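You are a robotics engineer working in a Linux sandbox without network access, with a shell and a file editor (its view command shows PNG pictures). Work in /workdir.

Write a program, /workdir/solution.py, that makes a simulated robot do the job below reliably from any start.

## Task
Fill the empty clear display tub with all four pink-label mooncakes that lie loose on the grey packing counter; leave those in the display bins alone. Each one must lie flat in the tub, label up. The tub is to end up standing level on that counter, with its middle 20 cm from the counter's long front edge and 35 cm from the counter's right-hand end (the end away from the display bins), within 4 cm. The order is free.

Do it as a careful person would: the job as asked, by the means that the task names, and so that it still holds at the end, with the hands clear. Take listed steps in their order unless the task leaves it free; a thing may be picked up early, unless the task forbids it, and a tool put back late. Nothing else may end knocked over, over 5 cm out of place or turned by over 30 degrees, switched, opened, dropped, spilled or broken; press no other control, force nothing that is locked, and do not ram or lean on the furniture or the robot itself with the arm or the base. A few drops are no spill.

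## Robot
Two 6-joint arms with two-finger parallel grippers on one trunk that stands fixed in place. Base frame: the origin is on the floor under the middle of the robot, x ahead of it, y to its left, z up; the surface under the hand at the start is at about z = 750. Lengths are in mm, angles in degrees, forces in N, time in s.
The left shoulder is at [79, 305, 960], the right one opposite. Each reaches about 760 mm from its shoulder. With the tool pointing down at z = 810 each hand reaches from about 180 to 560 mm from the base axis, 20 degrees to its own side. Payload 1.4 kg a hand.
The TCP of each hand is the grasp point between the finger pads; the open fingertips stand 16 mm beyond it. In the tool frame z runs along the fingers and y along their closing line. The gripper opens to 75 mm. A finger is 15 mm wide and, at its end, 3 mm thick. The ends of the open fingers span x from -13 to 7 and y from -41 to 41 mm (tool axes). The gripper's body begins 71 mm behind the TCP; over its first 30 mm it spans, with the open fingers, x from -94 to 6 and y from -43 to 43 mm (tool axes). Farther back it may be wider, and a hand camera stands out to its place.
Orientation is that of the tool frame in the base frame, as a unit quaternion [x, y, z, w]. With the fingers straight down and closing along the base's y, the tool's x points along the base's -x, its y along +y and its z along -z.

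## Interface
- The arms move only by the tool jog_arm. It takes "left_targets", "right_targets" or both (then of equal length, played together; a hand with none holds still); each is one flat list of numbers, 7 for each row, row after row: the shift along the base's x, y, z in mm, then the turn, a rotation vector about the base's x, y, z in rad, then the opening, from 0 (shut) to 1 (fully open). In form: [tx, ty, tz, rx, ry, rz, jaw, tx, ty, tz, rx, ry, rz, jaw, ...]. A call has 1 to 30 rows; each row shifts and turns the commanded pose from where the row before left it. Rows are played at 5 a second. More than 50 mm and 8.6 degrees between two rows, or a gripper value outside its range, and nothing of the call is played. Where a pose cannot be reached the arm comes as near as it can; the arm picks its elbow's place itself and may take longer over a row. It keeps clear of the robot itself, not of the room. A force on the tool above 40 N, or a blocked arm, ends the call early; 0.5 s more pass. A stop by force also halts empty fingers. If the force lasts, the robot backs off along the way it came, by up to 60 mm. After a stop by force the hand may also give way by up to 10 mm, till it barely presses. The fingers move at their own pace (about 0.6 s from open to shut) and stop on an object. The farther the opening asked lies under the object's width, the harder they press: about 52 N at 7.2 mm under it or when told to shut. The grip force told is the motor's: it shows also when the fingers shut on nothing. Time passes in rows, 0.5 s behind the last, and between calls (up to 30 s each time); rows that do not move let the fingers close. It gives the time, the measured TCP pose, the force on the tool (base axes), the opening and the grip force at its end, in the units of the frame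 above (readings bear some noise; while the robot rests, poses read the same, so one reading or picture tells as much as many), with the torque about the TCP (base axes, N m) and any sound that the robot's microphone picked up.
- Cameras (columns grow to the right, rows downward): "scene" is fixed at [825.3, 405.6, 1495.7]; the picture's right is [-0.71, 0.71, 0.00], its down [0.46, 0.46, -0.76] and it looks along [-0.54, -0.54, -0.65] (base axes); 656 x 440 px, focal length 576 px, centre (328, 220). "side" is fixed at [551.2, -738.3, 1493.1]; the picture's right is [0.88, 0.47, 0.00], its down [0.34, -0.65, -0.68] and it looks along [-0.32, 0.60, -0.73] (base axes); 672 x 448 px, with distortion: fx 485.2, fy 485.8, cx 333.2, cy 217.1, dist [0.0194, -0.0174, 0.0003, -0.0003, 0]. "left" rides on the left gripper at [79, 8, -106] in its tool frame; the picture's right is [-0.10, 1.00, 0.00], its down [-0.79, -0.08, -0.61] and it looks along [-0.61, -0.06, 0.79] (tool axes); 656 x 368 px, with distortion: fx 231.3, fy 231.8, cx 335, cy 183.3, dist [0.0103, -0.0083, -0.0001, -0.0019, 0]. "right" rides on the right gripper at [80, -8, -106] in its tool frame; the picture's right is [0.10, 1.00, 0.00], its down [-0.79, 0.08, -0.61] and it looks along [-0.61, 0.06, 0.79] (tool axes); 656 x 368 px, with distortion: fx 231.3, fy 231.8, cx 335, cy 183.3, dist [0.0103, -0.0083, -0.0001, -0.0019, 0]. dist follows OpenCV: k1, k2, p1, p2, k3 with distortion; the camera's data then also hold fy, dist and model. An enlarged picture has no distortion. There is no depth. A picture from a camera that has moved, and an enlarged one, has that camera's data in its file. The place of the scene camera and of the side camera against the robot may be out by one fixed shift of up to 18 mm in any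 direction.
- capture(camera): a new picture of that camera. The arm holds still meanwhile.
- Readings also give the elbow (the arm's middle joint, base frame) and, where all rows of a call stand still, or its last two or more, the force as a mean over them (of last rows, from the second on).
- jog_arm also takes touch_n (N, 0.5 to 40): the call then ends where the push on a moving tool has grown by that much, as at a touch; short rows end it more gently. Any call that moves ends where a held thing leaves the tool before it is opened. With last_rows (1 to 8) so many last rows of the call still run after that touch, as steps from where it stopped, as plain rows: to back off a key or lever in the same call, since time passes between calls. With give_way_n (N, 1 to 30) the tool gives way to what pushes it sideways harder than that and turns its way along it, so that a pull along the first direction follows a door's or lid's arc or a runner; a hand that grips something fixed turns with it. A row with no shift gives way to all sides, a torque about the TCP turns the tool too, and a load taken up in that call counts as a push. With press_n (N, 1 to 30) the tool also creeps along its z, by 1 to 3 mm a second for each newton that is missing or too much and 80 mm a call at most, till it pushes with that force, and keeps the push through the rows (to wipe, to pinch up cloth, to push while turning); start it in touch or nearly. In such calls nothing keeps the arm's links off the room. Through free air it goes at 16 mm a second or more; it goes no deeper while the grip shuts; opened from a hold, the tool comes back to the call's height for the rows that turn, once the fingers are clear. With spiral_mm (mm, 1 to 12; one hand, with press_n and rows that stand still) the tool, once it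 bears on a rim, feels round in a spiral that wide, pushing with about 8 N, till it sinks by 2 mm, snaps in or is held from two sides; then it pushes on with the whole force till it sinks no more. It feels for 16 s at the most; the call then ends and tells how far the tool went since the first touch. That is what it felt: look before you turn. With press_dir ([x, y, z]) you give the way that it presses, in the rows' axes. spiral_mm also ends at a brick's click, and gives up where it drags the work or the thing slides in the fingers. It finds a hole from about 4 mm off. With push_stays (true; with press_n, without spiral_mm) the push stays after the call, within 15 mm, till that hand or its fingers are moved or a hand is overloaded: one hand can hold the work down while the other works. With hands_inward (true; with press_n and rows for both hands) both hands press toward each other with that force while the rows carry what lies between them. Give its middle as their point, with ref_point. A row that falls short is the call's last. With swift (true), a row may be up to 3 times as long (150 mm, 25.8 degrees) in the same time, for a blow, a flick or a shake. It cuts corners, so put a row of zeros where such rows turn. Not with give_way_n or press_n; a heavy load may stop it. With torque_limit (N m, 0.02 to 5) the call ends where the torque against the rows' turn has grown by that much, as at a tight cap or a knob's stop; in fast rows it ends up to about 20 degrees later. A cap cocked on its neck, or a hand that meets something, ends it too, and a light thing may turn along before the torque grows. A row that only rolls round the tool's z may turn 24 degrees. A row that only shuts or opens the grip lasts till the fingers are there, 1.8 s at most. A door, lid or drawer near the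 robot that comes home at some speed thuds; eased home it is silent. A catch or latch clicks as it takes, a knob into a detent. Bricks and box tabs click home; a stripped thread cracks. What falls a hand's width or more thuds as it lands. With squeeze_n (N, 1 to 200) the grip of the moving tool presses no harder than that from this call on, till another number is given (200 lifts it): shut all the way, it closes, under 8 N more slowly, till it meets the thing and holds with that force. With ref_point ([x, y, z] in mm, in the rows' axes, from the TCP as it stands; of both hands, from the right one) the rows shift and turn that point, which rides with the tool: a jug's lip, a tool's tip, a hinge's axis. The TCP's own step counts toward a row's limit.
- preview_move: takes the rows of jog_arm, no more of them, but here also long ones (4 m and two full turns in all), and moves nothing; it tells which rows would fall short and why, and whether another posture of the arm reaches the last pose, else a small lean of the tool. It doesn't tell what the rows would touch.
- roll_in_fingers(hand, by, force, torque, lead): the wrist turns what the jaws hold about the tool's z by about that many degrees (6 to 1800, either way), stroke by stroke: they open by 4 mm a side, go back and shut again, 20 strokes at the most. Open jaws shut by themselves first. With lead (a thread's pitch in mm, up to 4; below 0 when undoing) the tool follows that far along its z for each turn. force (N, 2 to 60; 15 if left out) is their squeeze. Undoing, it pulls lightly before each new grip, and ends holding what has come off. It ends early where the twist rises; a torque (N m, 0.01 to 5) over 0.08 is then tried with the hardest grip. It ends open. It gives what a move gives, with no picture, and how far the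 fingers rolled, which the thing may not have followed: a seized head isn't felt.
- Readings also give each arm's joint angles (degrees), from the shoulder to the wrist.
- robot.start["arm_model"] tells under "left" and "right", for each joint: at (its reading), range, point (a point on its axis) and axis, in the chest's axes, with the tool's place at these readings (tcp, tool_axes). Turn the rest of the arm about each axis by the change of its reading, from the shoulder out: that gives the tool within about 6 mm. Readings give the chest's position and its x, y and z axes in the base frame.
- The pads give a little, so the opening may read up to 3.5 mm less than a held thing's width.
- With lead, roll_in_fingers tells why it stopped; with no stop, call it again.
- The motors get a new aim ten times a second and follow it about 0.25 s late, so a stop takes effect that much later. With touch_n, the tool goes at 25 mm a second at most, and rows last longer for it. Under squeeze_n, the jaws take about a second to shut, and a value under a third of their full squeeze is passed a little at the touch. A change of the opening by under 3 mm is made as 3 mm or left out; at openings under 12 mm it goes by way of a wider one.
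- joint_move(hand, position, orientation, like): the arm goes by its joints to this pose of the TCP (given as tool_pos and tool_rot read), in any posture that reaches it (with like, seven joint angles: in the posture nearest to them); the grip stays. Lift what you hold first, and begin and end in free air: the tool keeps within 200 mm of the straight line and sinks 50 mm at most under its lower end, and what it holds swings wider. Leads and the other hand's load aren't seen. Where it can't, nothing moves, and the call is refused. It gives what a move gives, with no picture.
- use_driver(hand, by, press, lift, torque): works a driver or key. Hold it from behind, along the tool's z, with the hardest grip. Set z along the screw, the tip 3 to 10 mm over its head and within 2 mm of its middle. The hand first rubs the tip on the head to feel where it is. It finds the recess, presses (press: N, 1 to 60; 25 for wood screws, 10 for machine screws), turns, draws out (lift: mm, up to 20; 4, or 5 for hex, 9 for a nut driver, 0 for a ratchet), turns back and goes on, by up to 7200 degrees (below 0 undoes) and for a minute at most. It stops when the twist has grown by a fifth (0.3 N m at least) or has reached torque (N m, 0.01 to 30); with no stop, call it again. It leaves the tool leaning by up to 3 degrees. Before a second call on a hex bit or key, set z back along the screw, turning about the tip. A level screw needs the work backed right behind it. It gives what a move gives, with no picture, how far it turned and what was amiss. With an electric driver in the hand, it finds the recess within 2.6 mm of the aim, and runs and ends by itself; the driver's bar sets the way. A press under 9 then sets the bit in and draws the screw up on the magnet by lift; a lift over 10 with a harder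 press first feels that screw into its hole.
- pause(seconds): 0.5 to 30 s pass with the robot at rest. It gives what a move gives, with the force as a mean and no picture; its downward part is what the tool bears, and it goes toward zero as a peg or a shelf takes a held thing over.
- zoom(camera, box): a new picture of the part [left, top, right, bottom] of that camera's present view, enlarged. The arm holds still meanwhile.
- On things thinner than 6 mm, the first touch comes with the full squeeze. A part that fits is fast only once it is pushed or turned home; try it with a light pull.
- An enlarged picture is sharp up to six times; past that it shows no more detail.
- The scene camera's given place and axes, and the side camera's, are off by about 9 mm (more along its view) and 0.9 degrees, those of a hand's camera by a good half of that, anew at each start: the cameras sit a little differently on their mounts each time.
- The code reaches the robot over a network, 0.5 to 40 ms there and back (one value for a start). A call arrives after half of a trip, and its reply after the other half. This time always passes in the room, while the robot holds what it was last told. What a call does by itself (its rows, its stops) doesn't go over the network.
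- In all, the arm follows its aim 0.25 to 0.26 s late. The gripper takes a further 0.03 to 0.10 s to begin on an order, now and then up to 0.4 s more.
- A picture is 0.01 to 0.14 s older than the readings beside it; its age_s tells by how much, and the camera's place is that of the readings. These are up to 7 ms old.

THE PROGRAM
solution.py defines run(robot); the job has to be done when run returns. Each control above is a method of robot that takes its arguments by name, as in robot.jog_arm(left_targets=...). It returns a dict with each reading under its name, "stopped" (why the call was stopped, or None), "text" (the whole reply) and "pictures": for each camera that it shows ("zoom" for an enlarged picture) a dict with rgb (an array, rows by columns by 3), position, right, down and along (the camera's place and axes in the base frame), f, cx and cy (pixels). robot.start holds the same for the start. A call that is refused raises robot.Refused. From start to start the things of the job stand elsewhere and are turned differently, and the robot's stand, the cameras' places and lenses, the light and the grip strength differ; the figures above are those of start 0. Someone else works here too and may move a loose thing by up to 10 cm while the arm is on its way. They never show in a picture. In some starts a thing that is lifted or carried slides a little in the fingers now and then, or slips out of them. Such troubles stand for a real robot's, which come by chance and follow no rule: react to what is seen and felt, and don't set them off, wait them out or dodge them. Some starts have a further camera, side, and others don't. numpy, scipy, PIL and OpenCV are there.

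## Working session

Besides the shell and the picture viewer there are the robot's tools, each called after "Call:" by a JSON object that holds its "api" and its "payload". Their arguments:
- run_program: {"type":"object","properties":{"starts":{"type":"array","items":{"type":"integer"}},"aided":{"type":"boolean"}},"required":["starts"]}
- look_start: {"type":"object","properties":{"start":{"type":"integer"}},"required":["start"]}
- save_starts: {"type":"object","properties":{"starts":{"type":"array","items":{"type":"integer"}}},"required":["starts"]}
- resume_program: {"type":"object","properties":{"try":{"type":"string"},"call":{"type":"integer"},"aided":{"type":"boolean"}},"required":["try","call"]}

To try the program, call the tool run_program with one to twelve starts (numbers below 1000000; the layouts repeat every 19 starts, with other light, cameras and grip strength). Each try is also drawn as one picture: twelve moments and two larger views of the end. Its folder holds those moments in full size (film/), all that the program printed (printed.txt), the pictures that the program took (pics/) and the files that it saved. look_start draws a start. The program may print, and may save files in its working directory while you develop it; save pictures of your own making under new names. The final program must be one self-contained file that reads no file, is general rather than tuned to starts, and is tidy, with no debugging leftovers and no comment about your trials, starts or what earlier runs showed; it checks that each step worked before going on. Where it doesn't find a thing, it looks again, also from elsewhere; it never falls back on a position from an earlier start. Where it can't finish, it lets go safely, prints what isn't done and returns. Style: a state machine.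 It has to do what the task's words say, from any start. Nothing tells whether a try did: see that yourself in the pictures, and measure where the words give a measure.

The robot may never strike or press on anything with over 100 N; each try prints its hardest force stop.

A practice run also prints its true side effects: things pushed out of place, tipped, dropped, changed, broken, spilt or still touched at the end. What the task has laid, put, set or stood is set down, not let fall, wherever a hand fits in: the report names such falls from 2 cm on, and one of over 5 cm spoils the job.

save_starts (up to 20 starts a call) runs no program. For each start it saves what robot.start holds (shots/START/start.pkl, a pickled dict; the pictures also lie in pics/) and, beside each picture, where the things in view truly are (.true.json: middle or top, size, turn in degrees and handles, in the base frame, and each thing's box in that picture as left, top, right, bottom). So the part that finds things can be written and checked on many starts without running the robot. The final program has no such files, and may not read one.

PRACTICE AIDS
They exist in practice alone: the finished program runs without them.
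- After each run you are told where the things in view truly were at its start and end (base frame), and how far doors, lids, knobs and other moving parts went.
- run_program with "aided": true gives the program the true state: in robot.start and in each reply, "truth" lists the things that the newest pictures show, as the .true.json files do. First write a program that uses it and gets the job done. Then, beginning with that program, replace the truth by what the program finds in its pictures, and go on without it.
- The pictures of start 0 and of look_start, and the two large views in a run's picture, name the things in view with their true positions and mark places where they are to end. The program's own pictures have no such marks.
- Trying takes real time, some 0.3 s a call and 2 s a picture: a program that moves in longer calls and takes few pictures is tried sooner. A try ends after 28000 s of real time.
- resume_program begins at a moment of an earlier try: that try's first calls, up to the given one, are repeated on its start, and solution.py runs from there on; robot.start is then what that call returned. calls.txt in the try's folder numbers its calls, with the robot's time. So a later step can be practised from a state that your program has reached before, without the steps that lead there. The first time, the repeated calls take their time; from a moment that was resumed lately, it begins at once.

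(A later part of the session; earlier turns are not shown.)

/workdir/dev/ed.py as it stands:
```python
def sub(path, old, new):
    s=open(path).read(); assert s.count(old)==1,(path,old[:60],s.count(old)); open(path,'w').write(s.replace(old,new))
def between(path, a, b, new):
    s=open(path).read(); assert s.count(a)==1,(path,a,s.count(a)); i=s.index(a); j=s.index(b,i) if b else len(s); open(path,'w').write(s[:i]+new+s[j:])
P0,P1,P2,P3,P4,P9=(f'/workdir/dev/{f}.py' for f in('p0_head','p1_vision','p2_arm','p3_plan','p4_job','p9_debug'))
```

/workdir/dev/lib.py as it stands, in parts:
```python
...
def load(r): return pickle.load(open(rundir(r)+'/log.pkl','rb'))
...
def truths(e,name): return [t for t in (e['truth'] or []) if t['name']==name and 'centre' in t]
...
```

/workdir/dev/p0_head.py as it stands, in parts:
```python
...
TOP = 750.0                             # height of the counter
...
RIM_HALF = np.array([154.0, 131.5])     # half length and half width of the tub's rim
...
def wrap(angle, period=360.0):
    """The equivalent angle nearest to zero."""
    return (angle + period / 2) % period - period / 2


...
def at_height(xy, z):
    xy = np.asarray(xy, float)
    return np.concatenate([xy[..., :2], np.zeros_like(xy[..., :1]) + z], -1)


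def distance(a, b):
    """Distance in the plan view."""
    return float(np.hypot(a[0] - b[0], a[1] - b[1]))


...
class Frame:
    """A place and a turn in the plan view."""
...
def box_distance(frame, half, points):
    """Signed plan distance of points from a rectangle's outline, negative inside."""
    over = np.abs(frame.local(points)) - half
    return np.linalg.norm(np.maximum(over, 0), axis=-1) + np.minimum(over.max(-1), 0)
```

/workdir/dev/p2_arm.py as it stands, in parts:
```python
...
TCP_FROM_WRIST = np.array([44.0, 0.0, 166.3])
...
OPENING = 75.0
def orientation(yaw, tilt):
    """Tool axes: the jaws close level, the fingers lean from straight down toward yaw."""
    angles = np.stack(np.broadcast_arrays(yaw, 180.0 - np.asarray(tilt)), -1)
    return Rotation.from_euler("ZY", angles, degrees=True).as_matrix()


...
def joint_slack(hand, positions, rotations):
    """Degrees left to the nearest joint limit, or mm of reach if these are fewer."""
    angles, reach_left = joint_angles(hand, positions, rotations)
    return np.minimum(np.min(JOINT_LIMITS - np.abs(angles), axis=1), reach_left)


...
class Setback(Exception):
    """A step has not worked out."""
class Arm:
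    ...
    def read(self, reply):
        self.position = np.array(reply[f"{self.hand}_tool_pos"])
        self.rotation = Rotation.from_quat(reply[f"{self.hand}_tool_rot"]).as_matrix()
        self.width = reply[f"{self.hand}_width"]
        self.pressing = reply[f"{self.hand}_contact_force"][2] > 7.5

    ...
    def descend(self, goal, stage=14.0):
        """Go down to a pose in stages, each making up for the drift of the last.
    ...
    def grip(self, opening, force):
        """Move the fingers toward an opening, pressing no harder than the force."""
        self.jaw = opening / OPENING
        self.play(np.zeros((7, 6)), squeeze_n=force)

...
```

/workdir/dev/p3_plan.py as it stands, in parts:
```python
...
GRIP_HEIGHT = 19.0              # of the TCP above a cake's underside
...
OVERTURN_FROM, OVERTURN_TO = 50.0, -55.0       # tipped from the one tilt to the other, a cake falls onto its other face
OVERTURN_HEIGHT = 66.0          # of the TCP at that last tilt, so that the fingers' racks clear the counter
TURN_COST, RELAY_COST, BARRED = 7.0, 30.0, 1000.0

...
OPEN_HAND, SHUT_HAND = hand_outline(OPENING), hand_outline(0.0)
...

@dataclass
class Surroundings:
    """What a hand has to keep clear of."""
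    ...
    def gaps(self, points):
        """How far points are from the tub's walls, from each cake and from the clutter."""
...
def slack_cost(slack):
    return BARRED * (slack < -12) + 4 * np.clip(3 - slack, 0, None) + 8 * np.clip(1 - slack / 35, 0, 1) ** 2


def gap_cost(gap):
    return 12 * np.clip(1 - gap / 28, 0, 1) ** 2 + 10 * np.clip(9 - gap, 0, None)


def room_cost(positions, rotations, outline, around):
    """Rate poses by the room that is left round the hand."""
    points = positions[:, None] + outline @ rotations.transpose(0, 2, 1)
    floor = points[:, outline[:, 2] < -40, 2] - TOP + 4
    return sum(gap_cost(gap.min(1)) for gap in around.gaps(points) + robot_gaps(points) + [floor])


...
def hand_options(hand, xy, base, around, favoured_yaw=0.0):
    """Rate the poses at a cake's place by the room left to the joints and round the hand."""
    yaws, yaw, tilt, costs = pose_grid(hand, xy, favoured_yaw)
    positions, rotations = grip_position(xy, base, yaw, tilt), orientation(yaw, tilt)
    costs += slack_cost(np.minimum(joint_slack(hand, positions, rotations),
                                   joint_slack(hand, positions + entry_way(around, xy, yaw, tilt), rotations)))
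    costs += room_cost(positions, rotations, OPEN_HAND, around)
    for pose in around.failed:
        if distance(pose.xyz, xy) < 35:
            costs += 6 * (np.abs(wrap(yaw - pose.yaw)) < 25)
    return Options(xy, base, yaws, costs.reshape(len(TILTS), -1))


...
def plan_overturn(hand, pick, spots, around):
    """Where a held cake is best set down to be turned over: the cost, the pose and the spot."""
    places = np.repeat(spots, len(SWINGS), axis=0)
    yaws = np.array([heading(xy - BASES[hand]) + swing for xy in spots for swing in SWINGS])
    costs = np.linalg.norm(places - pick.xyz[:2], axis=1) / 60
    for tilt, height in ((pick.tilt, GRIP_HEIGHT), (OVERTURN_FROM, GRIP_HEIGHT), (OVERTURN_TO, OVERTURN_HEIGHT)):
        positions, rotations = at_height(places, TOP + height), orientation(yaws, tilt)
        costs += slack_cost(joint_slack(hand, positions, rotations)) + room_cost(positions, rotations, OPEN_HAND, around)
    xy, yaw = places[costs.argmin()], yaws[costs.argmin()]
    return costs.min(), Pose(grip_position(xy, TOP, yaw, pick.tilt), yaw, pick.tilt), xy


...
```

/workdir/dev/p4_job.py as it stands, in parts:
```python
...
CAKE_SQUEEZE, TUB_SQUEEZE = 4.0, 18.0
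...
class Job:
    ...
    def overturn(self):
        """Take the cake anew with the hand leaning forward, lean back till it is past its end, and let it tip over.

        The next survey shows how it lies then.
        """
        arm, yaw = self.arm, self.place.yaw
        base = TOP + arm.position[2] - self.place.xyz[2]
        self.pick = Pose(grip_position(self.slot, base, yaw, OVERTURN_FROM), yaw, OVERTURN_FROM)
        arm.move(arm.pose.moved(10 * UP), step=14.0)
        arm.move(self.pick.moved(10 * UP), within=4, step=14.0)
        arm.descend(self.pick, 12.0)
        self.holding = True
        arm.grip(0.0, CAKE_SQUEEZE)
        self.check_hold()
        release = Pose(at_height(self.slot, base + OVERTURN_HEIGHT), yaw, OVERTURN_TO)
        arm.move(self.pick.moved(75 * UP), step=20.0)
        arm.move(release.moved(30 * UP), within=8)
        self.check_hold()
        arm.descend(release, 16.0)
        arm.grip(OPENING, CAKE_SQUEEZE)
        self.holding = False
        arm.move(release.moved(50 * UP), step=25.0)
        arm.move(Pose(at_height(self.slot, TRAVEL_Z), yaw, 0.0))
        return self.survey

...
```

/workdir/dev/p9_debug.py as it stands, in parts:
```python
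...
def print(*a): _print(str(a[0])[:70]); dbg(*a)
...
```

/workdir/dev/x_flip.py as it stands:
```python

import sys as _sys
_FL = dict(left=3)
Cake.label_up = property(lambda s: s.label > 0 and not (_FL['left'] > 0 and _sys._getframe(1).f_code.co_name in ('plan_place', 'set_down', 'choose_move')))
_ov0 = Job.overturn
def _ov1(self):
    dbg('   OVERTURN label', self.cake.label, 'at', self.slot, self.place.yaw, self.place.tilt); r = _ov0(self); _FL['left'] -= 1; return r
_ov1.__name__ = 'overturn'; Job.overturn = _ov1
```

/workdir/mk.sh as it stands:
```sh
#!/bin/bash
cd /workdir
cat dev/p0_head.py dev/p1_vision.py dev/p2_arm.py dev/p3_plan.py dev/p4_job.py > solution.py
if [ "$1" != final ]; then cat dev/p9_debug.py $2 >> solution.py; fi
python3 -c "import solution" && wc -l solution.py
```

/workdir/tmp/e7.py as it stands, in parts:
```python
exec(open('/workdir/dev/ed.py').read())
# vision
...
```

```bash
cd /workdir && sed -n 322,372p dev/p4_job.py; ls runs | tail -20; cat dev/v_calls.py; cat dev/lib.py
```

```text
        way = self.entry(self.pick)
        arm.move(over(arm.hand, self.pick.moved(way)), within=15)
        for _ in range(4):
            arm.move(self.pick.moved(way * (1 + 22 / way[2])), within=8, step=25.0)
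            arm.descend(self.pick.moved(way), 22.0)
            ahead, aside, _ = self.follow(way)
            if abs(ahead) < 12 and abs(aside) < 10:
                return self.grip if self.stroke is None else self.turn
        raise Setback("the hand does not settle over the cake")

    def follow(self, way):
        """See the cake from close by; gives how far ahead, aside and up the place is that lies that way from the grip."""
        cake = follow_cake(self.arm.look(), self.cake)
        if cake is None:
            raise Setback("the cake does not show before the fingers")
        if distance(cake.xy, self.cake.xy) > 25:
            raise Setback("the cake has been moved")
        self.cake = cake
        self.pick = grip_pose(self.arm.hand, cake, self.pick.yaw, self.pick.tilt)
        return (self.pick.xyz + way - self.arm.position) @ turn3(self.pick.yaw * UP)

    def turn(self):
        """Push one end of the cake round with the shut fingertips; the next survey shows how it lies then."""
        arm, way = self.arm, self.entry(self.pick)
        first, *rest = [replace(self.pick, xyz=xyz)
                        for xyz in stroke_positions(self.cake, self.stroke, self.pick.yaw, self.pick.tilt)]
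        arm.move(self.pick.moved(way + 6 * UP), within=6, step=25.0)
        arm.grip(0.0, CAKE_SQUEEZE)
        arm.move(first.moved(way[2] * UP), within=4, step=25.0)
        if arm.descend(first, 12.0) > 8:
            raise Setback("the hand is held up on its way down")
        for pose in rest:
            arm.glide(pose, 14.0)
        arm.move(arm.pose.moved((way[2] + 6) * UP), step=20.0)
        arm.grip(OPENING, CAKE_SQUEEZE)
        return self.survey

    def grip(self):
        """Pass the fingers down beside the cake, see that it lies between them, and close them."""
        arm, way = self.arm, self.entry(self.pick)
        self.failed.append(self.pick)
        arm.move(self.pick.moved(way * 26 / way[2]), within=3.5, step=14.0)
        arm.descend(self.pick.moved(way * 2 / way[2]), 12.0)
        for _ in range(3):
            ahead, aside, up = self.follow(np.zeros(3))
            if abs(aside) > 9 or up < -14:
                raise Setback("the fingers have not passed beside the cake")
            if abs(ahead) < 5 and -2.5 < up < 4:
                break
            arm.glide(self.pick, 14.0)
            if arm.pressing:
021_start214
021_start215
021_start216
021_start217
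022_start1003
022_start12345
022_start2017
022_start3331
022_start4448
022_start5560
022_start6672
022_start7789
022_start8891
022_start9907
023_start218
023_start219
023_start220
024_start218
024_start219
024_start220
exec(open('/workdir/dev/lib.py').read())
r,a,b=sys.argv[1],int(sys.argv[2]),int(sys.argv[3]); ims=[]
for e in load(r):
    if a<=e['n']<=b:
        if e['kind']=='jog':
            h=e['hand'];d=e['reply'];rows=np.array(e['args'][h+'_targets']).reshape(-1,7)
            print(e['n'],e['state'][:7],h[0],len(rows),'d',rows[:,:3].sum(0),'j%.1f'%rows[-1,6],'->',np.array(d[h+'_tool_pos']),'F',np.array(d[h+'_contact_force']),'w',d[h+'_width'],d[h+'_gripper_force'],(d['stopped'] or '')[:16],(d['stopped'] or '')[30:52],' '.join(l for l in d['text'].split('\n') if 'sound' in l or 'heard' in l))
        else:
            print(e['n'],e['state'][:7],'cap',e['camera'],[(t['centre'],t.get('top_z')) for t in truths(e,'mooncake') if distance(t['centre'],e['last'].get(e['camera']+'_tool_pos',t['centre']))<130] if len(sys.argv)>4 else '')
            ims.append(tag(view_of(e).rgb.copy(),f"{e['n']} {e['state']}"))
if ims: sheet(ims[:12],3 if len(ims)>4 else 2,scale=0.7 if len(ims)>4 else 1)
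import pickle,sys,glob,re
exec(''.join(open(f'/workdir/dev/{f}.py').read() for f in('p0_head','p1_vision','p2_arm','p3_plan','p4_job')))
np.set_printoptions(precision=1,suppress=True,linewidth=200)
def rundir(r): r=str(r).split(':'); return glob.glob(f'/workdir/runs/{int(r[0]):03d}_start'+(r[1] if len(r)>1 else '*'))[0]
def load(r): return pickle.load(open(rundir(r)+'/log.pkl','rb'))
def view_of(e):
    p=dict(e['picture']); p['rgb']=cv2.imdecode(p['rgb'],1); c=e['camera']
    if c not in HANDS: return View(p)
    v=View(p,e['last'][c+'_tool_pos']); v.place+=Rotation.from_quat(e['last'][c+'_tool_rot']).as_matrix()@e['shift']; return v
def truths(e,name): return [t for t in (e['truth'] or []) if t['name']==name and 'centre' in t]
def draw_cake(im,v,k,col=(0,255,0)):
    h=cv2.convexHull(np.rint(v.project(cake_outline(k))*16).astype(np.int32)); cv2.polylines(im,[h],True,col,1,cv2.LINE_AA,4)
def draw_tub(im,v,t,col=(0,255,255)):
    for p in v.project(at_height(t.world(RIM_POINTS),RIM_Z)):
        if v.shows(p): cv2.circle(im,tuple(np.rint(p).astype(int)),1,col,-1)
def sheet(ims,cols,path='/workdir/tmp/a.png',scale=1):
    h=max(i.shape[0] for i in ims); w=max(i.shape[1] for i in ims); rows=-(-len(ims)//cols)
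    o=np.zeros((rows*h,cols*w,3),np.uint8)
    for n,i in enumerate(ims): o[n//cols*h:n//cols*h+i.shape[0],n%cols*w:n%cols*w+i.shape[1]]=i
    if scale!=1: o=cv2.resize(o,None,fx=scale,fy=scale,interpolation=cv2.INTER_AREA if scale<1 else cv2.INTER_CUBIC)
    cv2.imwrite(path,o[...,::-1])
def tag(im,s): cv2.putText(im,s,(3,14),0,0.5,(0,0,255),1,cv2.LINE_AA); return im
```

```bash
cd /workdir && grep -n -B4 -A3 "STOP" runs/024_start220/dbg.txt | cut -c1-220; ls runs/024_start220 runs/024_start220/film
```

```text
28-[73 118s] grip off [-1.3 -0.5 -1.5] z 769.3 w 55.0
29-[77 131s] carry slot [ 356.  -263.2] 79/0 w 55.0 tub [440.8  54.9] 89.8
30-[88 143s] set_down z 766.6 off [ 1.3 -0.4 -2.4]
31-   OVERTURN label 1.1145947982511213 at [ 356.  -263.2] 79.078670388947 0.0
32:   STOP 96 stopped in row 2 (right hand): the arm was blocked; the commanded pose is now the measured one [365.4, -254.7, 822.7] [0.3, 1.0, -0.8]
33-overturn: stopped in row 2 (right hand): the arm was blocked; the commanded pose is now the measured one
34-[110 185s] recover 
35-[115 195s] survey tub [441.3  50.9] 89.9 true [440.  61. 787.] counter [ 236.  -653.2] 0.0
--
46-[131 219s] grip off [-2.8 -0.2 -3.1] z 767.2 w 55.0
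47-[134 224s] carry slot [ 356.  -263.2] 79/0 w 55.0 tub [441.3  50.9] 89.9
48-[145 236s] set_down z 766.6 off [-8.1  1.8 -2.4]
49-   OVERTURN label 1.1768925101576169 at [ 356.  -263.2] 79.078670388947 0.0
50:   STOP 154 stopped in row 2 (right hand): the arm was blocked; the commanded pose is now the measured one [353.7, -265.0, 810.3] [0.1, 0.6, 0.3]
51-overturn: stopped in row 2 (right hand): the arm was blocked; the commanded pose is now the measured one
52-[170 281s] recover 
53-[175 291s] survey tub [439.8  26.9] 90.0 true [440.  38. 787.] counter [ 236.  -653.2] 0.0
--
137-[393 662s] grip off [0.5 1.1 0.7] z 767.9 w 54.2
138-[397 676s] carry slot [356.  366.8] -65/0 w 54.0 tub [439.6  26.2] 90.1
139-[408 689s] set_down z 769.1 off [-8.4 -2.8  0.1]
140-   OVERTURN label 0.0 at [356.  366.8] -65.2902882082552 0.0
141:   STOP 416 stopped in row 2 (left hand): the arm was blocked; the commanded pose is now the measured one [358.5, 366.8, 840.6] [1.0, -0.4, -0.9]
142-overturn: stopped in row 2 (left hand): the arm was blocked; the commanded pose is now the measured one
143-[434 734s] recover 
144-[439 744s] survey tub [439.6  26.4] 90.1 true [440.  37. 787.] counter [ 236.  -653.2] 0.0
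runs/024_start220:
calls.txt
dbg.txt
film
film.png
log.pkl
pics
printed.txt
solution.py

runs/024_start220/film:
00_0s.png
01_78s.png
02_129s.png
03_240s.png
04_355s.png
05_562s.png
06_615s.png
07_814s.png
08_896s.png
09_1073s.png
10_1113s.png
11_1178s.png
```

```bash
cd /workdir && cat > tmp/j.py <<'E'
exec(open('/workdir/dev/lib.py').read())
r=sys.argv[1]
L=load(r)
for a,b in [(92,99),(150,157),(412,419)]:
  for e in L:
    if a<=e['n']<=b and e['kind']=='jog':
        h=e['hand'];d=e['reply'];rows=np.array(e['args'][h+'_targets']).reshape(-1,7)
        R=Rotation.from_quat(d[h+'_tool_rot']).as_matrix(); p=np.array(d[h+'_tool_pos'])
        print(e['n'],h[0],len(rows),'d',rows[:,:3].sum(0),'->',p,'F',np.array(d[h+'_contact_force']),'J',np.array(d[h+'_joint angles']),'wrist',p-R@TCP_FROM_WRIST,'elbow',d[h+'_elbow'],(d['stopped'] or '')[:16])
  print()
print([e['reply']['text'] for e in L if e['n']==96][0])
E
python3 tmp/j.py 24:220; cat runs/024_start220/printed.txt | tail -30
```

```text
92 r 7 d [0. 0. 0.] -> [ 356.4 -272.3  767.3] F [-1.1  1.6  1.8] J [-14.1  29.    0.  130.7  23.6  40.1 -94.8] wrist [ 336.5 -369.3  908. ] elbow [204.1, -336.0, 1191.2] 
93 r 6 d [-1.9  4.  81.5] -> [ 351.6 -269.   843.7] F [-0.1 -0.1 -2.1] J [-13.6  15.4   0.  126.7  42.   40.1 -94.2] wrist [ 334.8 -366.7  984.3] elbow [148.0, -320.9, 1214.1] 
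94 r 30 d [ 3.   6.4 -4.1] -> [ 359.1 -262.1  845.3] F [-3.2 -3.2  1.7] J [ 30.8  53.7   0.   87.8  80.8 127.5 -33.3] wrist [ 389.  -104.3  907. ] elbow [259.9, -180.9, 1116.0] 
95 r 2 d [ -0.8  -0.1 -17.4] -> [ 362.4 -258.6  838.1] F [-1.8 -0.5  3.6] J [ 31.1  54.9   0.   87.   79.8 127.9 -32.9] wrist [ 389.7 -100.7  900.7] elbow [262.0, -178.2, 1112.0] 
96 r 2 d [ -8.3  -8.2 -16.4] -> [ 365.4 -254.7  822.7] F [ 0.3  1.  -0.8] J [ 31.4  56.7   0.   86.4  77.  127.5 -32.6] wrist [391.4 -98.  888.8] elbow [265.1, -175.0, 1105.0] stopped in row 2
97 r 7 d [0. 0. 0.] -> [ 365.3 -254.6  822.7] F [-0.4 -0.1  0.3] J [ 31.4  56.7   0.   86.4  77.  127.5 -32.6] wrist [391.3 -97.9 888.8] elbow [265.1, -175.0, 1105.0] 
98 r 30 d [-13.4 -38.7 -16. ] -> [ 348.1 -294.7  806.7] F [-2.2  2.1 -0.4] J [ -18.6   23.1    0.   126.9   39.6   41.2 -102.4] wrist [ 330.5 -390.8  948.3] elbow [176.9, -338.7, 1202.9] 
99 r 4 d [  2.6  26.9 -26.1] -> [ 355.2 -271.2  783.2] F [-0.2 -1.2  0.9] J [-13.9  25.6   0.  130.6  26.8  40.2 -94.6] wrist [ 335.5 -368.1  924. ] elbow [190.0, -332.0, 1198.0] 

150 r 7 d [ 6.6 -1.6 83.1] -> [ 353.7 -270.4  843.7] F [-0.5  0.1 -2.6] J [-13.8  15.6   0.  126.4  41.9  40.1 -94.8] wrist [ 335.9 -367.9  984.3] elbow [148.1, -322.1, 1214.0] 
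151 r 30 d [ 0.6  9.1 -3.9] -> [ 358.8 -262.5  843.9] F [ 1.5 -1.1  1.2] J [ 30.8  53.5   0.   88.4  80.1 127.7 -33.6] wrist [ 387.4 -104.7  906. ] elbow [259.0, -180.9, 1117.1] 
152 r 2 d [ -0.7   0.1 -17.4] -> [ 360.4 -258.   832.3] F [-2.5 -1.4  4.2] J [ 31.3  55.9   0.   87.   79.3 127.8 -32.2] wrist [388.3 -99.8 893.8] elbow [264.1, -176.1, 1107.8] 
153 r 2 d [ -6.9  -9.1 -16.4] -> [ 362.3 -257.1  820.8] F [0.4 2.1 6.4] J [ 31.3  57.4   0.   86.7  77.4 127.7 -32.8] wrist [389.4 -99.4 883.9] elbow [267.2, -173.9, 1102.0] 
154 r 2 d [-6.4 -6.2 -7.1] -> [ 353.7 -265.   810.3] F [0.1 0.6 0.3] J [ 30.7  59.6   0.   87.5  77.6 127.4 -32.8] wrist [ 386.2 -106.2  868. ] elbow [272.9, -173.1, 1093.9] stopped in row 2
155 r 7 d [0. 0. 0.] -> [ 353.7 -265.   810.3] F [-0.8  0.3  0.3] J [ 30.7  59.6   0.   87.5  77.6 127.4 -32.8] wrist [ 386.2 -106.2  868. ] elbow [272.9, -173.1, 1093.9] 
156 r 30 d [ -1.7 -28.2  -3.8] -> [ 349.6 -294.9  805.9] F [-2.8  3.   0.6] J [ -18.7   23.2    0.   127.1   38.7   40.7 -101.6] wrist [ 330.9 -392.   946.7] elbow [177.2, -340.0, 1202.9] 
157 r 1 d [-0.  -0.1 -0. ] -> [ 349.7 -294.9  805.9] F [-2.3  2.8  0. ] J [ -18.7   23.2    0.   127.1   38.7   40.7 -101.6] wrist [ 331.  -392.   946.7] elbow [177.2, -340.0, 1202.9] 

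412 l 7 d [0. 0. 0.] -> [353.6 372.9 769.8] F [0.3 0.4 1.2] J [ -32.9   32.     0.   124.5   33.3   40.6 -103.3] wrist [311.9 463.  910.3] elbow [193.9, 386.9, 1184.0] 
413 l 6 d [ 1.1  4.5 82.4] -> [352.7 373.  845.2] F [ 1.4  0.2 -2.5] J [ -33.    20.     0.   120.2   49.8   40.6 -102.1] wrist [312.2 463.7 985.7] elbow [151.9, 360.0, 1208.0] 
414 l 30 d [ 3.  -9.7 -3. ] -> [356.9 366.7 846.3] F [-3.5  2.   0.9] J [ 12.3  50.7   0.   92.8  75.8 130.4 -38.5] wrist [422.5 220.4 908.7] elbow [279.0, 252.0, 1127.1] 
415 l 1 d [ 0. -0. -0.] -> [357.4 367.3 846.6] F [-4.7  1.9  2.1] J [ 12.4  51.3   0.   92.4  76.4 130.9 -37.9] wrist [423.4 220.4 907.1] elbow [281.1, 252.0, 1124.9] 
416 l 2 d [ -0.5  -0.6 -17.8] -> [358.5 366.8 840.6] F [ 1.  -0.4 -0.9] J [ 12.3  52.4   0.   91.7  75.9 130.8 -37.6] wrist [425.3 220.4 901.4] elbow [284.1, 251.0, 1121.0] stopped in row 2
417 l 7 d [0. 0. 0.] -> [358.4 366.8 840.6] F [ 1.1 -0.1  0.2] J [ 12.3  52.4   0.   91.7  75.9 130.8 -37.6] wrist [424.8 220.1 901.2] elbow [284.1, 251.0, 1121.0] 
418 l 30 d [-16.8  31.4 -31.7] -> [338.8 398.5 809.2] F [-1.3 -3.1  0.5] J [ -38.    26.7    0.   120.4   48.    42.7 -110.5] wrist [298.5 486.6 951.3] elbow [168.9, 385.1, 1195.9] 
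419 l 1 d [ 5.2 -2.9 -2.5] -> [342.6 396.4 807. ] F [-2.3 -1.7  0.6] J [ -37.7   27.8    0.   119.8   47.7   41.8 -109.9] wrist [301.6 486.6 947.6] elbow [172.9, 387.0, 1193.9] 

clock: 162.3
left_tool_pos: [215.0, 480.7, 1000.7]
left_tool_rot: [0.003, 1.0, 0.001, 0.0]
left_contact_force: [0.6, 0.5, -0.6]
left_moment: [0.0, 0.01, 0.05]
left_width: 74.8
left_gripper_force: 0.1
left_joint angles: [-42.2, -0.7, 0.0, 100.5, 80.1, 90.1, -42.5]
left_elbow: [73.0, 311.0, 1224.0]
right_tool_pos: [365.4, -254.7, 822.7]
right_tool_rot: [-0.565, 0.696, -0.299, -0.327]
right_contact_force: [0.3, 1.0, -0.8]
right_moment: [-0.02, 0.01, 0.02]
right_width: 55.0
right_gripper_force: 2.9
right_joint angles: [31.4, 56.7, 0.0, 86.4, 77.0, 127.5, -32.6]
right_elbow: [265.1, -175.0, 1105.0]
right joints allow a turn about the tool's z of: [150.0, -80.0]
the right forearm leant on something, up to 16 N
chest position: [-0.1, -0.0, 959.9]
chest axes: [[1.0, 0.0, 0.0], [0.0, 1.0, 0.0], [0.0, 0.0, 1.0]]
stops so far: 1
stopped in row 2 (right hand): the arm was blocked; the commanded pose is now the measured one
overturn: stopped in row 2 (right hand): the arm was blocked; the comm
overturn: stopped in row 2 (right hand): the arm was blocked; the comm
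grip: the fingers have not passed beside the cake
overturn: stopped in row 2 (left hand): the arm was blocked; the comma
carry: the cake is not in the fingers
Done: the four cakes lie in the tub, and it stands at its place.
```

View /workdir/runs/024_start220/film.png

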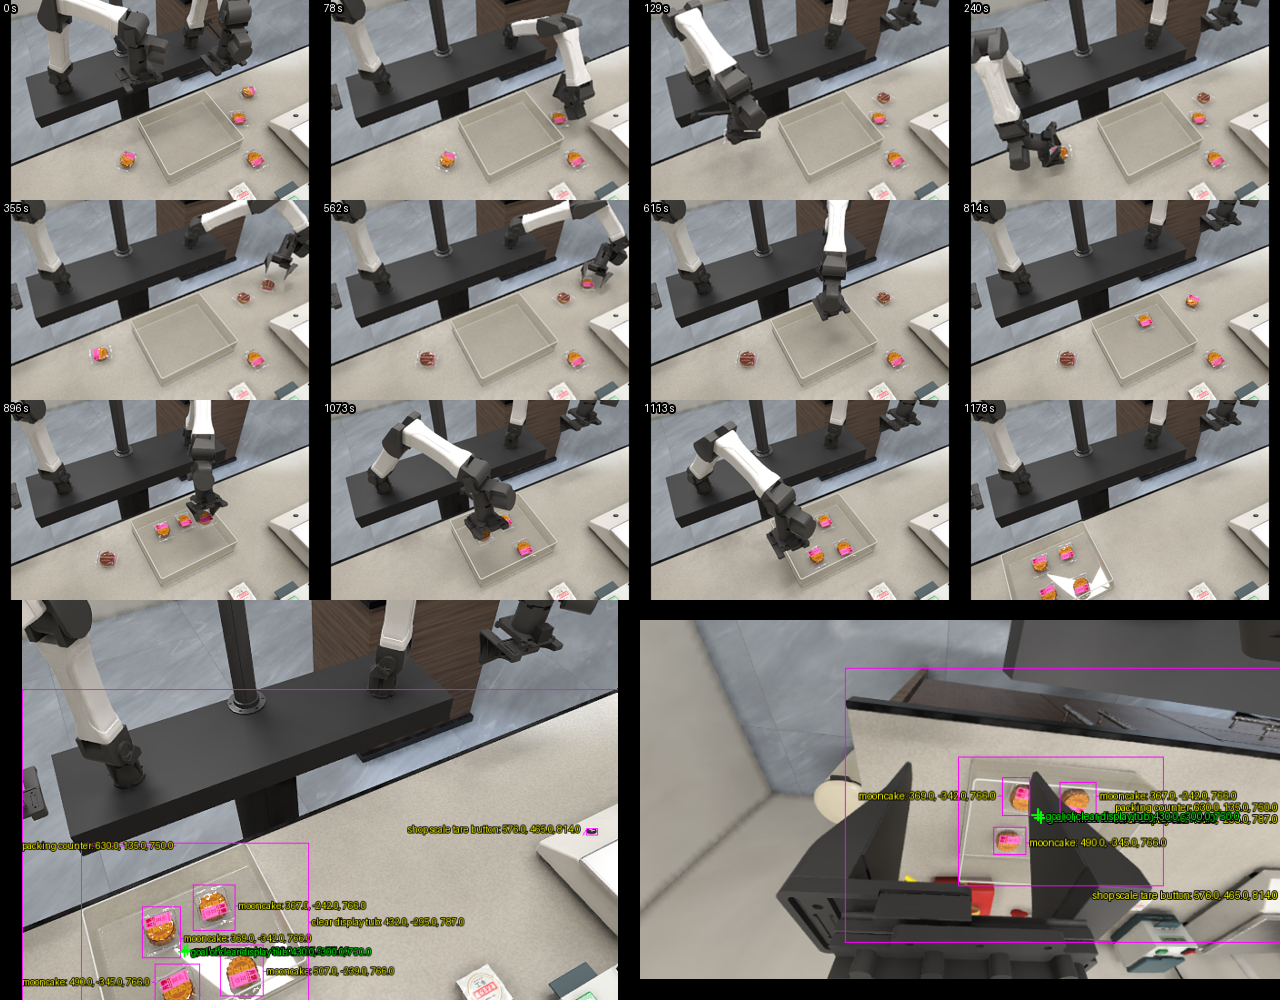

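```bash
cd /workdir && cat > tmp/k.py <<'E'
exec(open('/workdir/dev/lib.py').read())
import collections
lines=collections.Counter()
for d in sorted(glob.glob('/workdir/runs/0[12]*_start*')):
    if int(d.split('/')[-1][:3])<16: continue
    try: L=pickle.load(open(d+'/log.pkl','rb'))
    except Exception as x: continue
    for e in L:
        if e['kind']=='jog':
            for l in e['reply']['text'].split('\n'):
                if 'leant' in l: print(d[-14:],e['n'],e['state'],l,e['reply'][e['hand']+'_tool_pos'])
                lines[re.sub(r'[-\d.]+','#',l)[:110]]+=1
for l,c in lines.most_common(): print(c,l)
E
python3 tmp/k.py
```

```text
s/023_start218 485 overturn the left forearm leant on something, up to 11 N [463.7, 178.9, 829.0]
s/023_start218 486 overturn the left forearm leant on something, up to 7 N [464.2, 180.0, 828.7]
s/023_start218 487 overturn the left forearm leant on something, up to 7 N [464.5, 179.8, 828.5]
s/023_start218 488 overturn the left forearm leant on something, up to 6 N [454.3, 189.9, 869.7]
s/024_start220 95 overturn the right forearm leant on something, up to 10 N [362.4, -258.6, 838.1]
s/024_start220 96 overturn the right forearm leant on something, up to 16 N [365.4, -254.7, 822.7]
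s/024_start220 152 overturn the right forearm leant on something, up to 10 N [360.4, -258.0, 832.3]
s/024_start220 153 overturn the right forearm leant on something, up to 10 N [362.3, -257.1, 820.8]
s/024_start220 154 overturn the right forearm leant on something, up to 43 N [353.7, -265.0, 810.3]
s/024_start220 258 overturn the right forearm leant on something, up to 14 N [359.0, -292.4, 846.9]
s/024_start220 259 overturn the right forearm leant on something, up to 11 N [359.1, -292.6, 847.4]
s/024_start220 260 overturn the right forearm leant on something, up to 9 N [358.3, -292.7, 849.2]
s/024_start220 416 overturn the left forearm leant on something, up to 12 N [358.5, 366.8, 840.6]
s/024_start220 473 overturn the left forearm leant on something, up to 9 N [359.4, 366.5, 839.7]
s/024_start220 474 overturn the left forearm leant on something, up to 16 N [359.7, 365.2, 838.2]
s/024_start220 475 overturn the left forearm leant on something, up to 16 N [359.7, 365.3, 838.4]
s/024_start220 476 overturn the left forearm leant on something, up to 12 N [359.9, 365.3, 839.8]
s/024_start220 477 overturn the left forearm leant on something, up to 8 N [349.9, 369.4, 846.7]
s/024_start220 629 overturn the right forearm leant on something, up to 9 N [359.1, -292.0, 847.4]
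s/024_start220 630 overturn the right forearm leant on something, up to 9 N [359.0, -291.6, 847.9]
s/024_start220 631 overturn the right forearm leant on something, up to 8 N [358.5, -291.9, 849.4]
11352 clock: #
11352 left_tool_pos: [#, #, #]
11352 left_tool_rot: [#, #, #, #]
11352 left_contact_force: [#, #, #]
11352 left_moment: [#, #, #]
11352 left_width: #
11352 left_gripper_force: #
11352 left_joint angles: [#, #, #, #, #, #, #]
11352 left_elbow: [#, #, #]
11352 right_tool_pos: [#, #, #]
11352 right_tool_rot: [#, #, #, #]
11352 right_contact_force: [#, #, #]
11352 right_moment: [#, #, #]
11352 right_width: #
11352 right_gripper_force: #
11352 right_joint angles: [#, #, #, #, #, #, #]
11352 right_elbow: [#, #, #]
11352 chest position: [#, #, #]
11352 chest axes: [[#, #, #], [#, #, #], [#, #, #]]
5990 right joints allow a turn about the tool's z of: [#, #]
5362 left joints allow a turn about the tool's z of: [#, #]
1074 left_mean force: [#, #, #]
1074 right_mean force: [#, #, #]
504 stops so far: #
196 stops so far: #, the hardest at # N
11 the right forearm leant on something, up to # N
10 the left forearm leant on something, up to # N
5 right hand out of reach, approached as far as the arm can: row # (row #: the arm can't take that pose from thi
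2 stopped in row # (right hand): the arm was blocked; the commanded pose is now the measured one
1 left hand out of reach, approached as far as the arm can: row # (row #: joint # at its end (# is at the should
1 stopped in row # (left hand): the held thing left the tool; the commanded pose is now the measured one
1 stopped in row # (right hand): the force on the tool passed its limit at # N (the readings are from after the 
1 stopped in row # (left hand): the arm was blocked; the commanded pose is now the measured one
```

```bash
cd /workdir && cat > tmp/k.py <<'E'
exec(open('/workdir/dev/lib.py').read())
for d in sorted(glob.glob('/workdir/runs/02[34]_start*')):
    L=pickle.load(open(d+'/log.pkl','rb')); tub=None
    for e in L:
        if e['kind']=='cap' and truths(e,'clear display tub'):
            t=truths(e,'clear display tub')[0]; tub=Frame(np.array(t['centre'][:2],float),e['tub'][1] if e['tub'] else 0)
        if e['kind']=='jog' and e['state']=='overturn':
            h=e['hand'];r=e['reply'];R=Rotation.from_quat(r[h+'_tool_rot']).as_matrix(); p=np.array(r[h+'_tool_pos'])
            w=p-R@TCP_FROM_WRIST
            g=Surroundings(tub,[],[]).gaps(w)[0]
            le='leant' in r['text']
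            if le or (g<100 and w[2]<915): print(d[-13:],e['n'],h,p,'wrist',w,'gap %.0f'%g,'plan %.0f'%box_distance(tub,RIM_HALF,w),'LEANT' if le else '',np.array(r[h+'_joint angles']))
E
python3 tmp/k.py
```

```text
/023_start218 482 left [461.9 182.6 867. ] wrist [392.8  31.6 911.9] gap 93 plan 33  [ 38.9  56.2   0.   77.9  69.3 147.  -62.8]
/023_start218 483 left [461.8 182.  849.4] wrist [393.4  30.7 894.4] gap 76 plan 32  [ 38.9  58.6   0.   77.7  67.3 147.  -62.4]
/023_start218 484 left [463.9 181.3 831.2] wrist [394.9  30.5 876.8] gap 61 plan 32  [ 38.8  60.8   0.   77.6  64.2 146.9 -63. ]
/023_start218 485 left [463.7 178.9 829. ] wrist [394.   28.4 874.8] gap 58 plan 30 LEANT [ 39.1  61.2   0.   77.3  63.9 146.9 -62.4]
/023_start218 486 left [464.2 180.  828.7] wrist [395.   29.2 874.2] gap 58 plan 31 LEANT [ 38.9  61.4   0.   77.   64.2 147.  -62.5]
/023_start218 487 left [464.5 179.8 828.5] wrist [395.4  29.2 874.5] gap 58 plan 31 LEANT [ 38.9  61.4   0.   77.   64.  146.9 -62.9]
/023_start218 488 left [454.3 189.9 869.7] wrist [388.2  36.7 911.3] gap 94 plan 38 LEANT [ 38.8  56.    0.   79.   72.3 147.2 -62.3]
/024_start218 140 right [ 360.5 -471.2  845.2] wrist [ 466.9 -350.9  906.7] gap 89 plan 37  [ -7.1  57.7   0.   78.7  81.7 132.  -40.7]
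/024_start218 141 right [ 360.5 -471.3  845.2] wrist [ 466.9 -351.   906.7] gap 89 plan 37  [ -7.1  57.7   0.   78.7  81.7 132.  -40.8]
/024_start218 142 right [ 358.1 -470.7  829.3] wrist [ 465.4 -349.6  887.6] gap 72 plan 36  [ -6.9  60.4   0.   78.7  80.4 132.7 -39.5]
/024_start218 143 right [ 358.7 -471.   815.8] wrist [ 466.  -350.2  874.8] gap 61 plan 37  [ -7.1  62.2   0.   78.3  78.5 132.6 -39.5]
/024_start218 144 right [ 358.6 -471.8  816. ] wrist [ 466.  -351.2  875.2] gap 62 plan 38  [ -7.2  62.2   0.   78.3  78.5 132.6 -39.5]
/024_start218 395 right [ 358.9 -471.3  845.9] wrist [ 465. -351.  908.] gap 91 plan 37  [ -7.2  57.    0.   79.7  80.9 132.1 -40.6]
/024_start218 396 right [ 359.1 -470.8  845.7] wrist [ 465.8 -350.2  906.3] gap 89 plan 37  [ -7.1  57.5   0.   79.1  81.6 132.3 -40. ]
/024_start218 397 right [ 358.3 -470.7  831.9] wrist [ 465.4 -350.   891.5] gap 75 plan 36  [ -7.   59.8   0.   78.7  80.5 132.3 -40. ]
/024_start218 398 right [ 358.8 -470.8  814.8] wrist [ 466.8 -350.7  873.9] gap 61 plan 37  [ -7.1  62.7   0.   77.7  79.  132.3 -39.2]
/024_start218 399 right [ 359.6 -471.2  814.7] wrist [ 467.5 -350.9  873.7] gap 61 plan 37  [ -7.1  62.7   0.   77.5  79.  132.4 -39.3]
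/024_start219 75 left [339.8 365.2 828.8] wrist [423.2 226.4 886.8] gap 85 plan 59  [ 11.5  55.3   0.   91.1  78.1 127.4 -31.9]
/024_start219 76 left [341.7 366.3 814.1] wrist [425.4 228.2 873.5] gap 78 plan 61  [ 11.1  57.5   0.   90.4  76.1 127.2 -32.4]
/024_start219 77 left [341.8 365.5 814.1] wrist [425.3 227.3 873.4] gap 77 plan 60  [ 11.2  57.4   0.   90.4  76.1 127.2 -32.4]
/024_start219 120 left [341.9 365.9 843. ] wrist [424.6 228.1 904.3] gap 100 plan 61  [ 11.2  52.5   0.   91.4  79.1 127.1 -32.4]
/024_start219 121 left [341.5 365.1 828.5] wrist [425.3 226.7 886.9] gap 86 plan 60  [ 11.4  55.5   0.   90.5  78.3 127.2 -32. ]
/024_start219 122 left [339.5 364.7 815.6] wrist [422.6 225.8 874. ] gap 76 plan 59  [ 11.5  57.    0.   91.1  76.2 127.3 -32.2]
/024_start219 123 left [341.7 365.5 811.9] wrist [425.3 227.7 871.9] gap 76 plan 61  [ 11.2  57.6   0.   90.4  75.6 127.2 -31.7]
/024_start219 124 left [342.  365.2 811.7] wrist [425.3 227.3 872. ] gap 76 plan 60  [ 11.2  57.5   0.   90.5  75.5 127.2 -31.8]
/024_start219 166 left [342.  365.1 842.3] wrist [425.  227.7 904.1] gap 99 plan 61  [ 11.2  52.4   0.   91.4  79.  126.9 -32.4]
/024_start219 167 left [339.3 365.6 826.4] wrist [423.2 227.1 884.4] gap 84 plan 60  [ 11.3  55.5   0.   91.3  77.6 127.3 -32.1]
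/024_start219 168 left [341.3 365.9 814.4] wrist [424.4 227.3 873.5] gap 77 plan 60  [ 11.3  57.3   0.   90.7  76.  127.4 -32.3]
/024_start219 169 left [341.7 365.4 813.6] wrist [424.6 226.9 873.1] gap 77 plan 60  [ 11.3  57.3   0.   90.7  75.7 127.4 -32.3]
/024_start219 211 left [343.3 366.3 842.1] wrist [425.7 228.2 903.3] gap 99 plan 61  [ 11.1  52.8   0.   91.1  79.1 127.3 -32.8]
/024_start219 212 left [341.4 365.5 826.3] wrist [424.3 227.  885.6] gap 85 plan 60  [ 11.3  55.4   0.   91.   77.4 127.3 -32.4]
/024_start219 213 left [339.9 365.4 813.2] wrist [423.5 227.  872. ] gap 76 plan 60  [ 11.3  57.5   0.   90.8  75.8 127.3 -31.9]
/024_start219 214 left [340.3 365.3 812.6] wrist [424.  227.  871.4] gap 76 plan 60  [ 11.4  57.6   0.   90.7  75.8 127.3 -31.8]
/024_start220 48 left [356.1 426.9 831.6] wrist [449.6 295.  890.4] gap 100 plan 76  [  0.8  56.7   0.   85.9  77.7 131.6 -38.3]
/024_start220 49 left [356.9 426.8 816.4] wrist [449.1 294.3 875.9] gap 91 plan 75  [  0.8  58.5   0.   85.9  75.2 131.6 -38.4]
/024_start220 50 left [356.4 426.8 815.5] wrist [448.7 294.4 874.9] gap 90 plan 75  [  0.8  58.7   0.   85.9  75.2 131.7 -38.4]
/024_start220 94 right [ 359.1 -262.1  845.3] wrist [ 389.  -104.3  907. ] gap 83 plan 16  [ 30.8  53.7   0.   87.8  80.8 127.5 -33.3]
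/024_start220 95 right [ 362.4 -258.6  838.1] wrist [ 389.7 -100.7  900.7] gap 76 plan 12 LEANT [ 31.1  54.9   0.   87.   79.8 127.9 -32.9]
/024_start220 96 right [ 365.4 -254.7  822.7] wrist [391.4 -98.  888.8] gap 64 plan 9 LEANT [ 31.4  56.7   0.   86.4  77.  127.5 -32.6]
/024_start220 151 right [ 358.8 -262.5  843.9] wrist [ 387.4 -104.7  906. ] gap 81 plan 12  [ 30.8  53.5   0.   88.4  80.1 127.7 -33.6]
/024_start220 152 right [ 360.4 -258.   832.3] wrist [388.3 -99.8 893.8] gap 69 plan 7 LEANT [ 31.3  55.9   0.   87.   79.3 127.8 -32.2]
/024_start220 153 right [ 362.3 -257.1  820.8] wrist [389.4 -99.4 883.9] gap 59 plan 6 LEANT [ 31.3  57.4   0.   86.7  77.4 127.7 -32.8]
/024_start220 154 right [ 353.7 -265.   810.3] wrist [ 386.2 -106.2  868. ] gap 44 plan 13 LEANT [ 30.7  59.6   0.   87.5  77.6 127.4 -32.8]
/024_start220 257 right [ 358.5 -293.2  846.5] wrist [ 404.1 -139.   907.5] gap 85 plan 23  [ 25.1  53.3   0.   88.5  80.9 127.5 -33.2]
/024_start220 258 right [ 359.  -292.4  846.9] wrist [ 405.8 -138.1  906.9] gap 84 plan 22 LEANT [ 25.1  54.    0.   87.6  81.9 127.5 -32.3]
/024_start220 259 right [ 359.1 -292.6  847.4] wrist [ 405.9 -138.3  907.4] gap 85 plan 22 LEANT [ 25.1  53.9   0.   87.6  81.9 127.5 -32.3]
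/024_start220 260 right [ 358.3 -292.7  849.2] wrist [ 406.3 -138.6  908.8] gap 86 plan 23 LEANT [ 25.   53.8   0.   87.5  82.3 127.3 -32.1]
/024_start220 261 right [ 356.3 -293.7  850.4] wrist [ 401.4 -138.4  909.2] gap 87 plan 22  [ 25.3  53.    0.   89.1  81.5 128.  -32.5]
/024_start220 414 left [356.9 366.7 846.3] wrist [422.5 220.4 908.7] gap 88 plan 29  [ 12.3  50.7   0.   92.8  75.8 130.4 -38.5]
/024_start220 415 left [357.4 367.3 846.6] wrist [423.4 220.4 907.1] gap 87 plan 29  [ 12.4  51.3   0.   92.4  76.4 130.9 -37.9]
/024_start220 416 left [358.5 366.8 840.6] wrist [425.3 220.4 901.4] gap 81 plan 29 LEANT [ 12.3  52.4   0.   91.7  75.9 130.8 -37.6]
/024_start220 472 left [356.5 365.9 844.9] wrist [422.4 219.6 906.8] gap 86 plan 29  [ 12.5  51.1   0.   92.7  75.8 130.5 -37.8]
/024_start220 473 left [359.4 366.5 839.7] wrist [427.2 220.4 900.2] gap 80 plan 29 LEANT [ 12.2  52.9   0.   91.   76.4 130.6 -37.2]
/024_start220 474 left [359.7 365.2 838.2] wrist [426.7 218.6 898.2] gap 78 plan 28 LEANT [ 12.5  53.2   0.   91.   76.1 130.9 -36.6]
/024_start220 475 left [359.7 365.3 838.4] wrist [426.4 218.5 898.5] gap 78 plan 28 LEANT [ 12.5  53.1   0.   91.1  76.  130.9 -36.6]
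/024_start220 476 left [359.9 365.3 839.8] wrist [427.1 219.2 900.8] gap 80 plan 28 LEANT [ 12.4  52.7   0.   91.1  76.1 130.6 -36.8]
/024_start220 477 left [349.9 369.4 846.7] wrist [418.4 221.5 901.9] gap 82 plan 31 LEANT [ 12.4  51.9   0.   93.2  77.5 131.4 -37. ]
/024_start220 628 right [ 358.4 -291.8  846.9] wrist [ 403.2 -137.9  909.4] gap 86 plan 18  [ 25.3  52.9   0.   88.8  80.6 127.2 -33.7]
/024_start220 629 right [ 359.1 -292.   847.4] wrist [ 405.9 -137.5  906.9] gap 83 plan 18 LEANT [ 25.2  54.    0.   87.5  82.  127.7 -31.9]
/024_start220 630 right [ 359.  -291.6  847.9] wrist [ 405.3 -137.   907.6] gap 84 plan 17 LEANT [ 25.3  53.9   0.   87.5  82.  127.6 -31.9]
/024_start220 631 right [ 358.5 -291.9  849.4] wrist [ 405.6 -137.5  908.9] gap 85 plan 18 LEANT [ 25.2  53.8   0.   87.5  82.4 127.5 -31.9]
/024_start220 632 right [ 353.1 -294.8  853.5] wrist [ 399.1 -139.1  910.4] gap 87 plan 19  [ 25.4  52.7   0.   89.5  82.4 127.9 -32.7]
```

```bash
cd /workdir && cat > tmp/e.py <<'E'
exec(open('/workdir/dev/ed.py').read())
sub(P3,'''TURN_COST, RELAY_COST, BARRED''','''WRIST_BULK = 95.0               # how far the wrist's motors stand out; they come low at that tilt
TURN_COST, RELAY_COST, BARRED''')
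sub(P3,'''    costs += room_cost(positions, rotations, OPEN_HAND, around)
    for pose in around.failed:
        if distance(pose.xyz, xy) < 35:
            costs += 6 * (np.abs(wrap(yaw - pose.yaw)) < 25)
''','''    costs += room_cost(positions, rotations, OPEN_HAND, around) + failure_cost(xy, yaw, around)
''')
sub(P3,'''@dataclass
class Options:''','''def failure_cost(xy, yaw, around):
    """Rate poses by how often one like them has failed."""
    return sum(6 * (np.linalg.norm(xy - pose.xyz[:2], axis=-1) < 35) * (np.abs(wrap(yaw - pose.yaw)) < 25)
               for pose in around.failed)


@dataclass
class Options:''')
between(P3,'''    costs = np.linalg.norm(places - pick.xyz[:2], axis=1) / 60''','''    xy, yaw = places[costs.argmin()]''','''    costs = np.linalg.norm(places - pick.xyz[:2], axis=1) / 60 + failure_cost(places, yaws, around)
    for tilt, height in ((pick.tilt, GRIP_HEIGHT), (OVERTURN_FROM, GRIP_HEIGHT), (OVERTURN_TO, OVERTURN_HEIGHT)):
        positions, rotations = at_height(places, TOP + height), orientation(yaws, tilt)
        costs += slack_cost(joint_slack(hand, positions, rotations))
        costs += room_cost(positions, rotations, OPEN_HAND, around)
    costs += sum(gap_cost(gap - WRIST_BULK) for gap in around.gaps(positions - rotations @ TCP_FROM_WRIST))
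''')
sub(P4,'''        arm, yaw = self.arm, self.place.yaw
''','''        arm, yaw = self.arm, self.place.yaw
        self.failed.append(self.place)
''')
sub(P4,'''        arm.descend(release, 16.0)
        arm.grip(OPENING, CAKE_SQUEEZE)
        self.holding = False
''','''        if arm.descend(release, 16.0) > 12:
            raise Setback("the hand is held up on its way down")
        arm.grip(OPENING, CAKE_SQUEEZE)
        self.holding = False
        self.failed.pop()
''')
E
cat dev/ed.py; python3 tmp/e.py; grep -n -A14 "^def plan_overturn" dev/p3_plan.py; ./mk.sh dev dev/x_flip.py
```

```text
def sub(path, old, new):
    s=open(path).read(); assert s.count(old)==1,(path,old[:60],s.count(old)); open(path,'w').write(s.replace(old,new))
def between(path, a, b, new):
    s=open(path).read(); assert s.count(a)==1,(path,a,s.count(a)); i=s.index(a); j=s.index(b,i) if b else len(s); open(path,'w').write(s[:i]+new+s[j:])
P0,P1,P2,P3,P4,P9=(f'/workdir/dev/{f}.py' for f in('p0_head','p1_vision','p2_arm','p3_plan','p4_job','p9_debug'))
244:def plan_overturn(hand, pick, spots, around):
245-    """Where a held cake is best set down to be turned over: the cost, the pose and the spot."""
246-    places = np.repeat(spots, len(SWINGS), axis=0)
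247-    yaws = np.array([heading(xy - BASES[hand]) + swing for xy in spots for swing in SWINGS])
248-    costs = np.linalg.norm(places - pick.xyz[:2], axis=1) / 60 + failure_cost(places, yaws, around)
249-    for tilt, height in ((pick.tilt, GRIP_HEIGHT), (OVERTURN_FROM, GRIP_HEIGHT), (OVERTURN_TO, OVERTURN_HEIGHT)):
250-        positions, rotations = at_height(places, TOP + height), orientation(yaws, tilt)
251-        costs += slack_cost(joint_slack(hand, positions, rotations))
252-        costs += room_cost(positions, rotations, OPEN_HAND, around)
253-    costs += sum(gap_cost(gap - WRIST_BULK) for gap in around.gaps(positions - rotations @ TCP_FROM_WRIST))
254-    xy, yaw = places[costs.argmin()], yaws[costs.argmin()]
255-    return costs.min(), Pose(grip_position(xy, TOP, yaw, pick.tilt), yaw, pick.tilt), xy
256-
257-
258-def relay_spots(around, counter):
1738 solution.py
```

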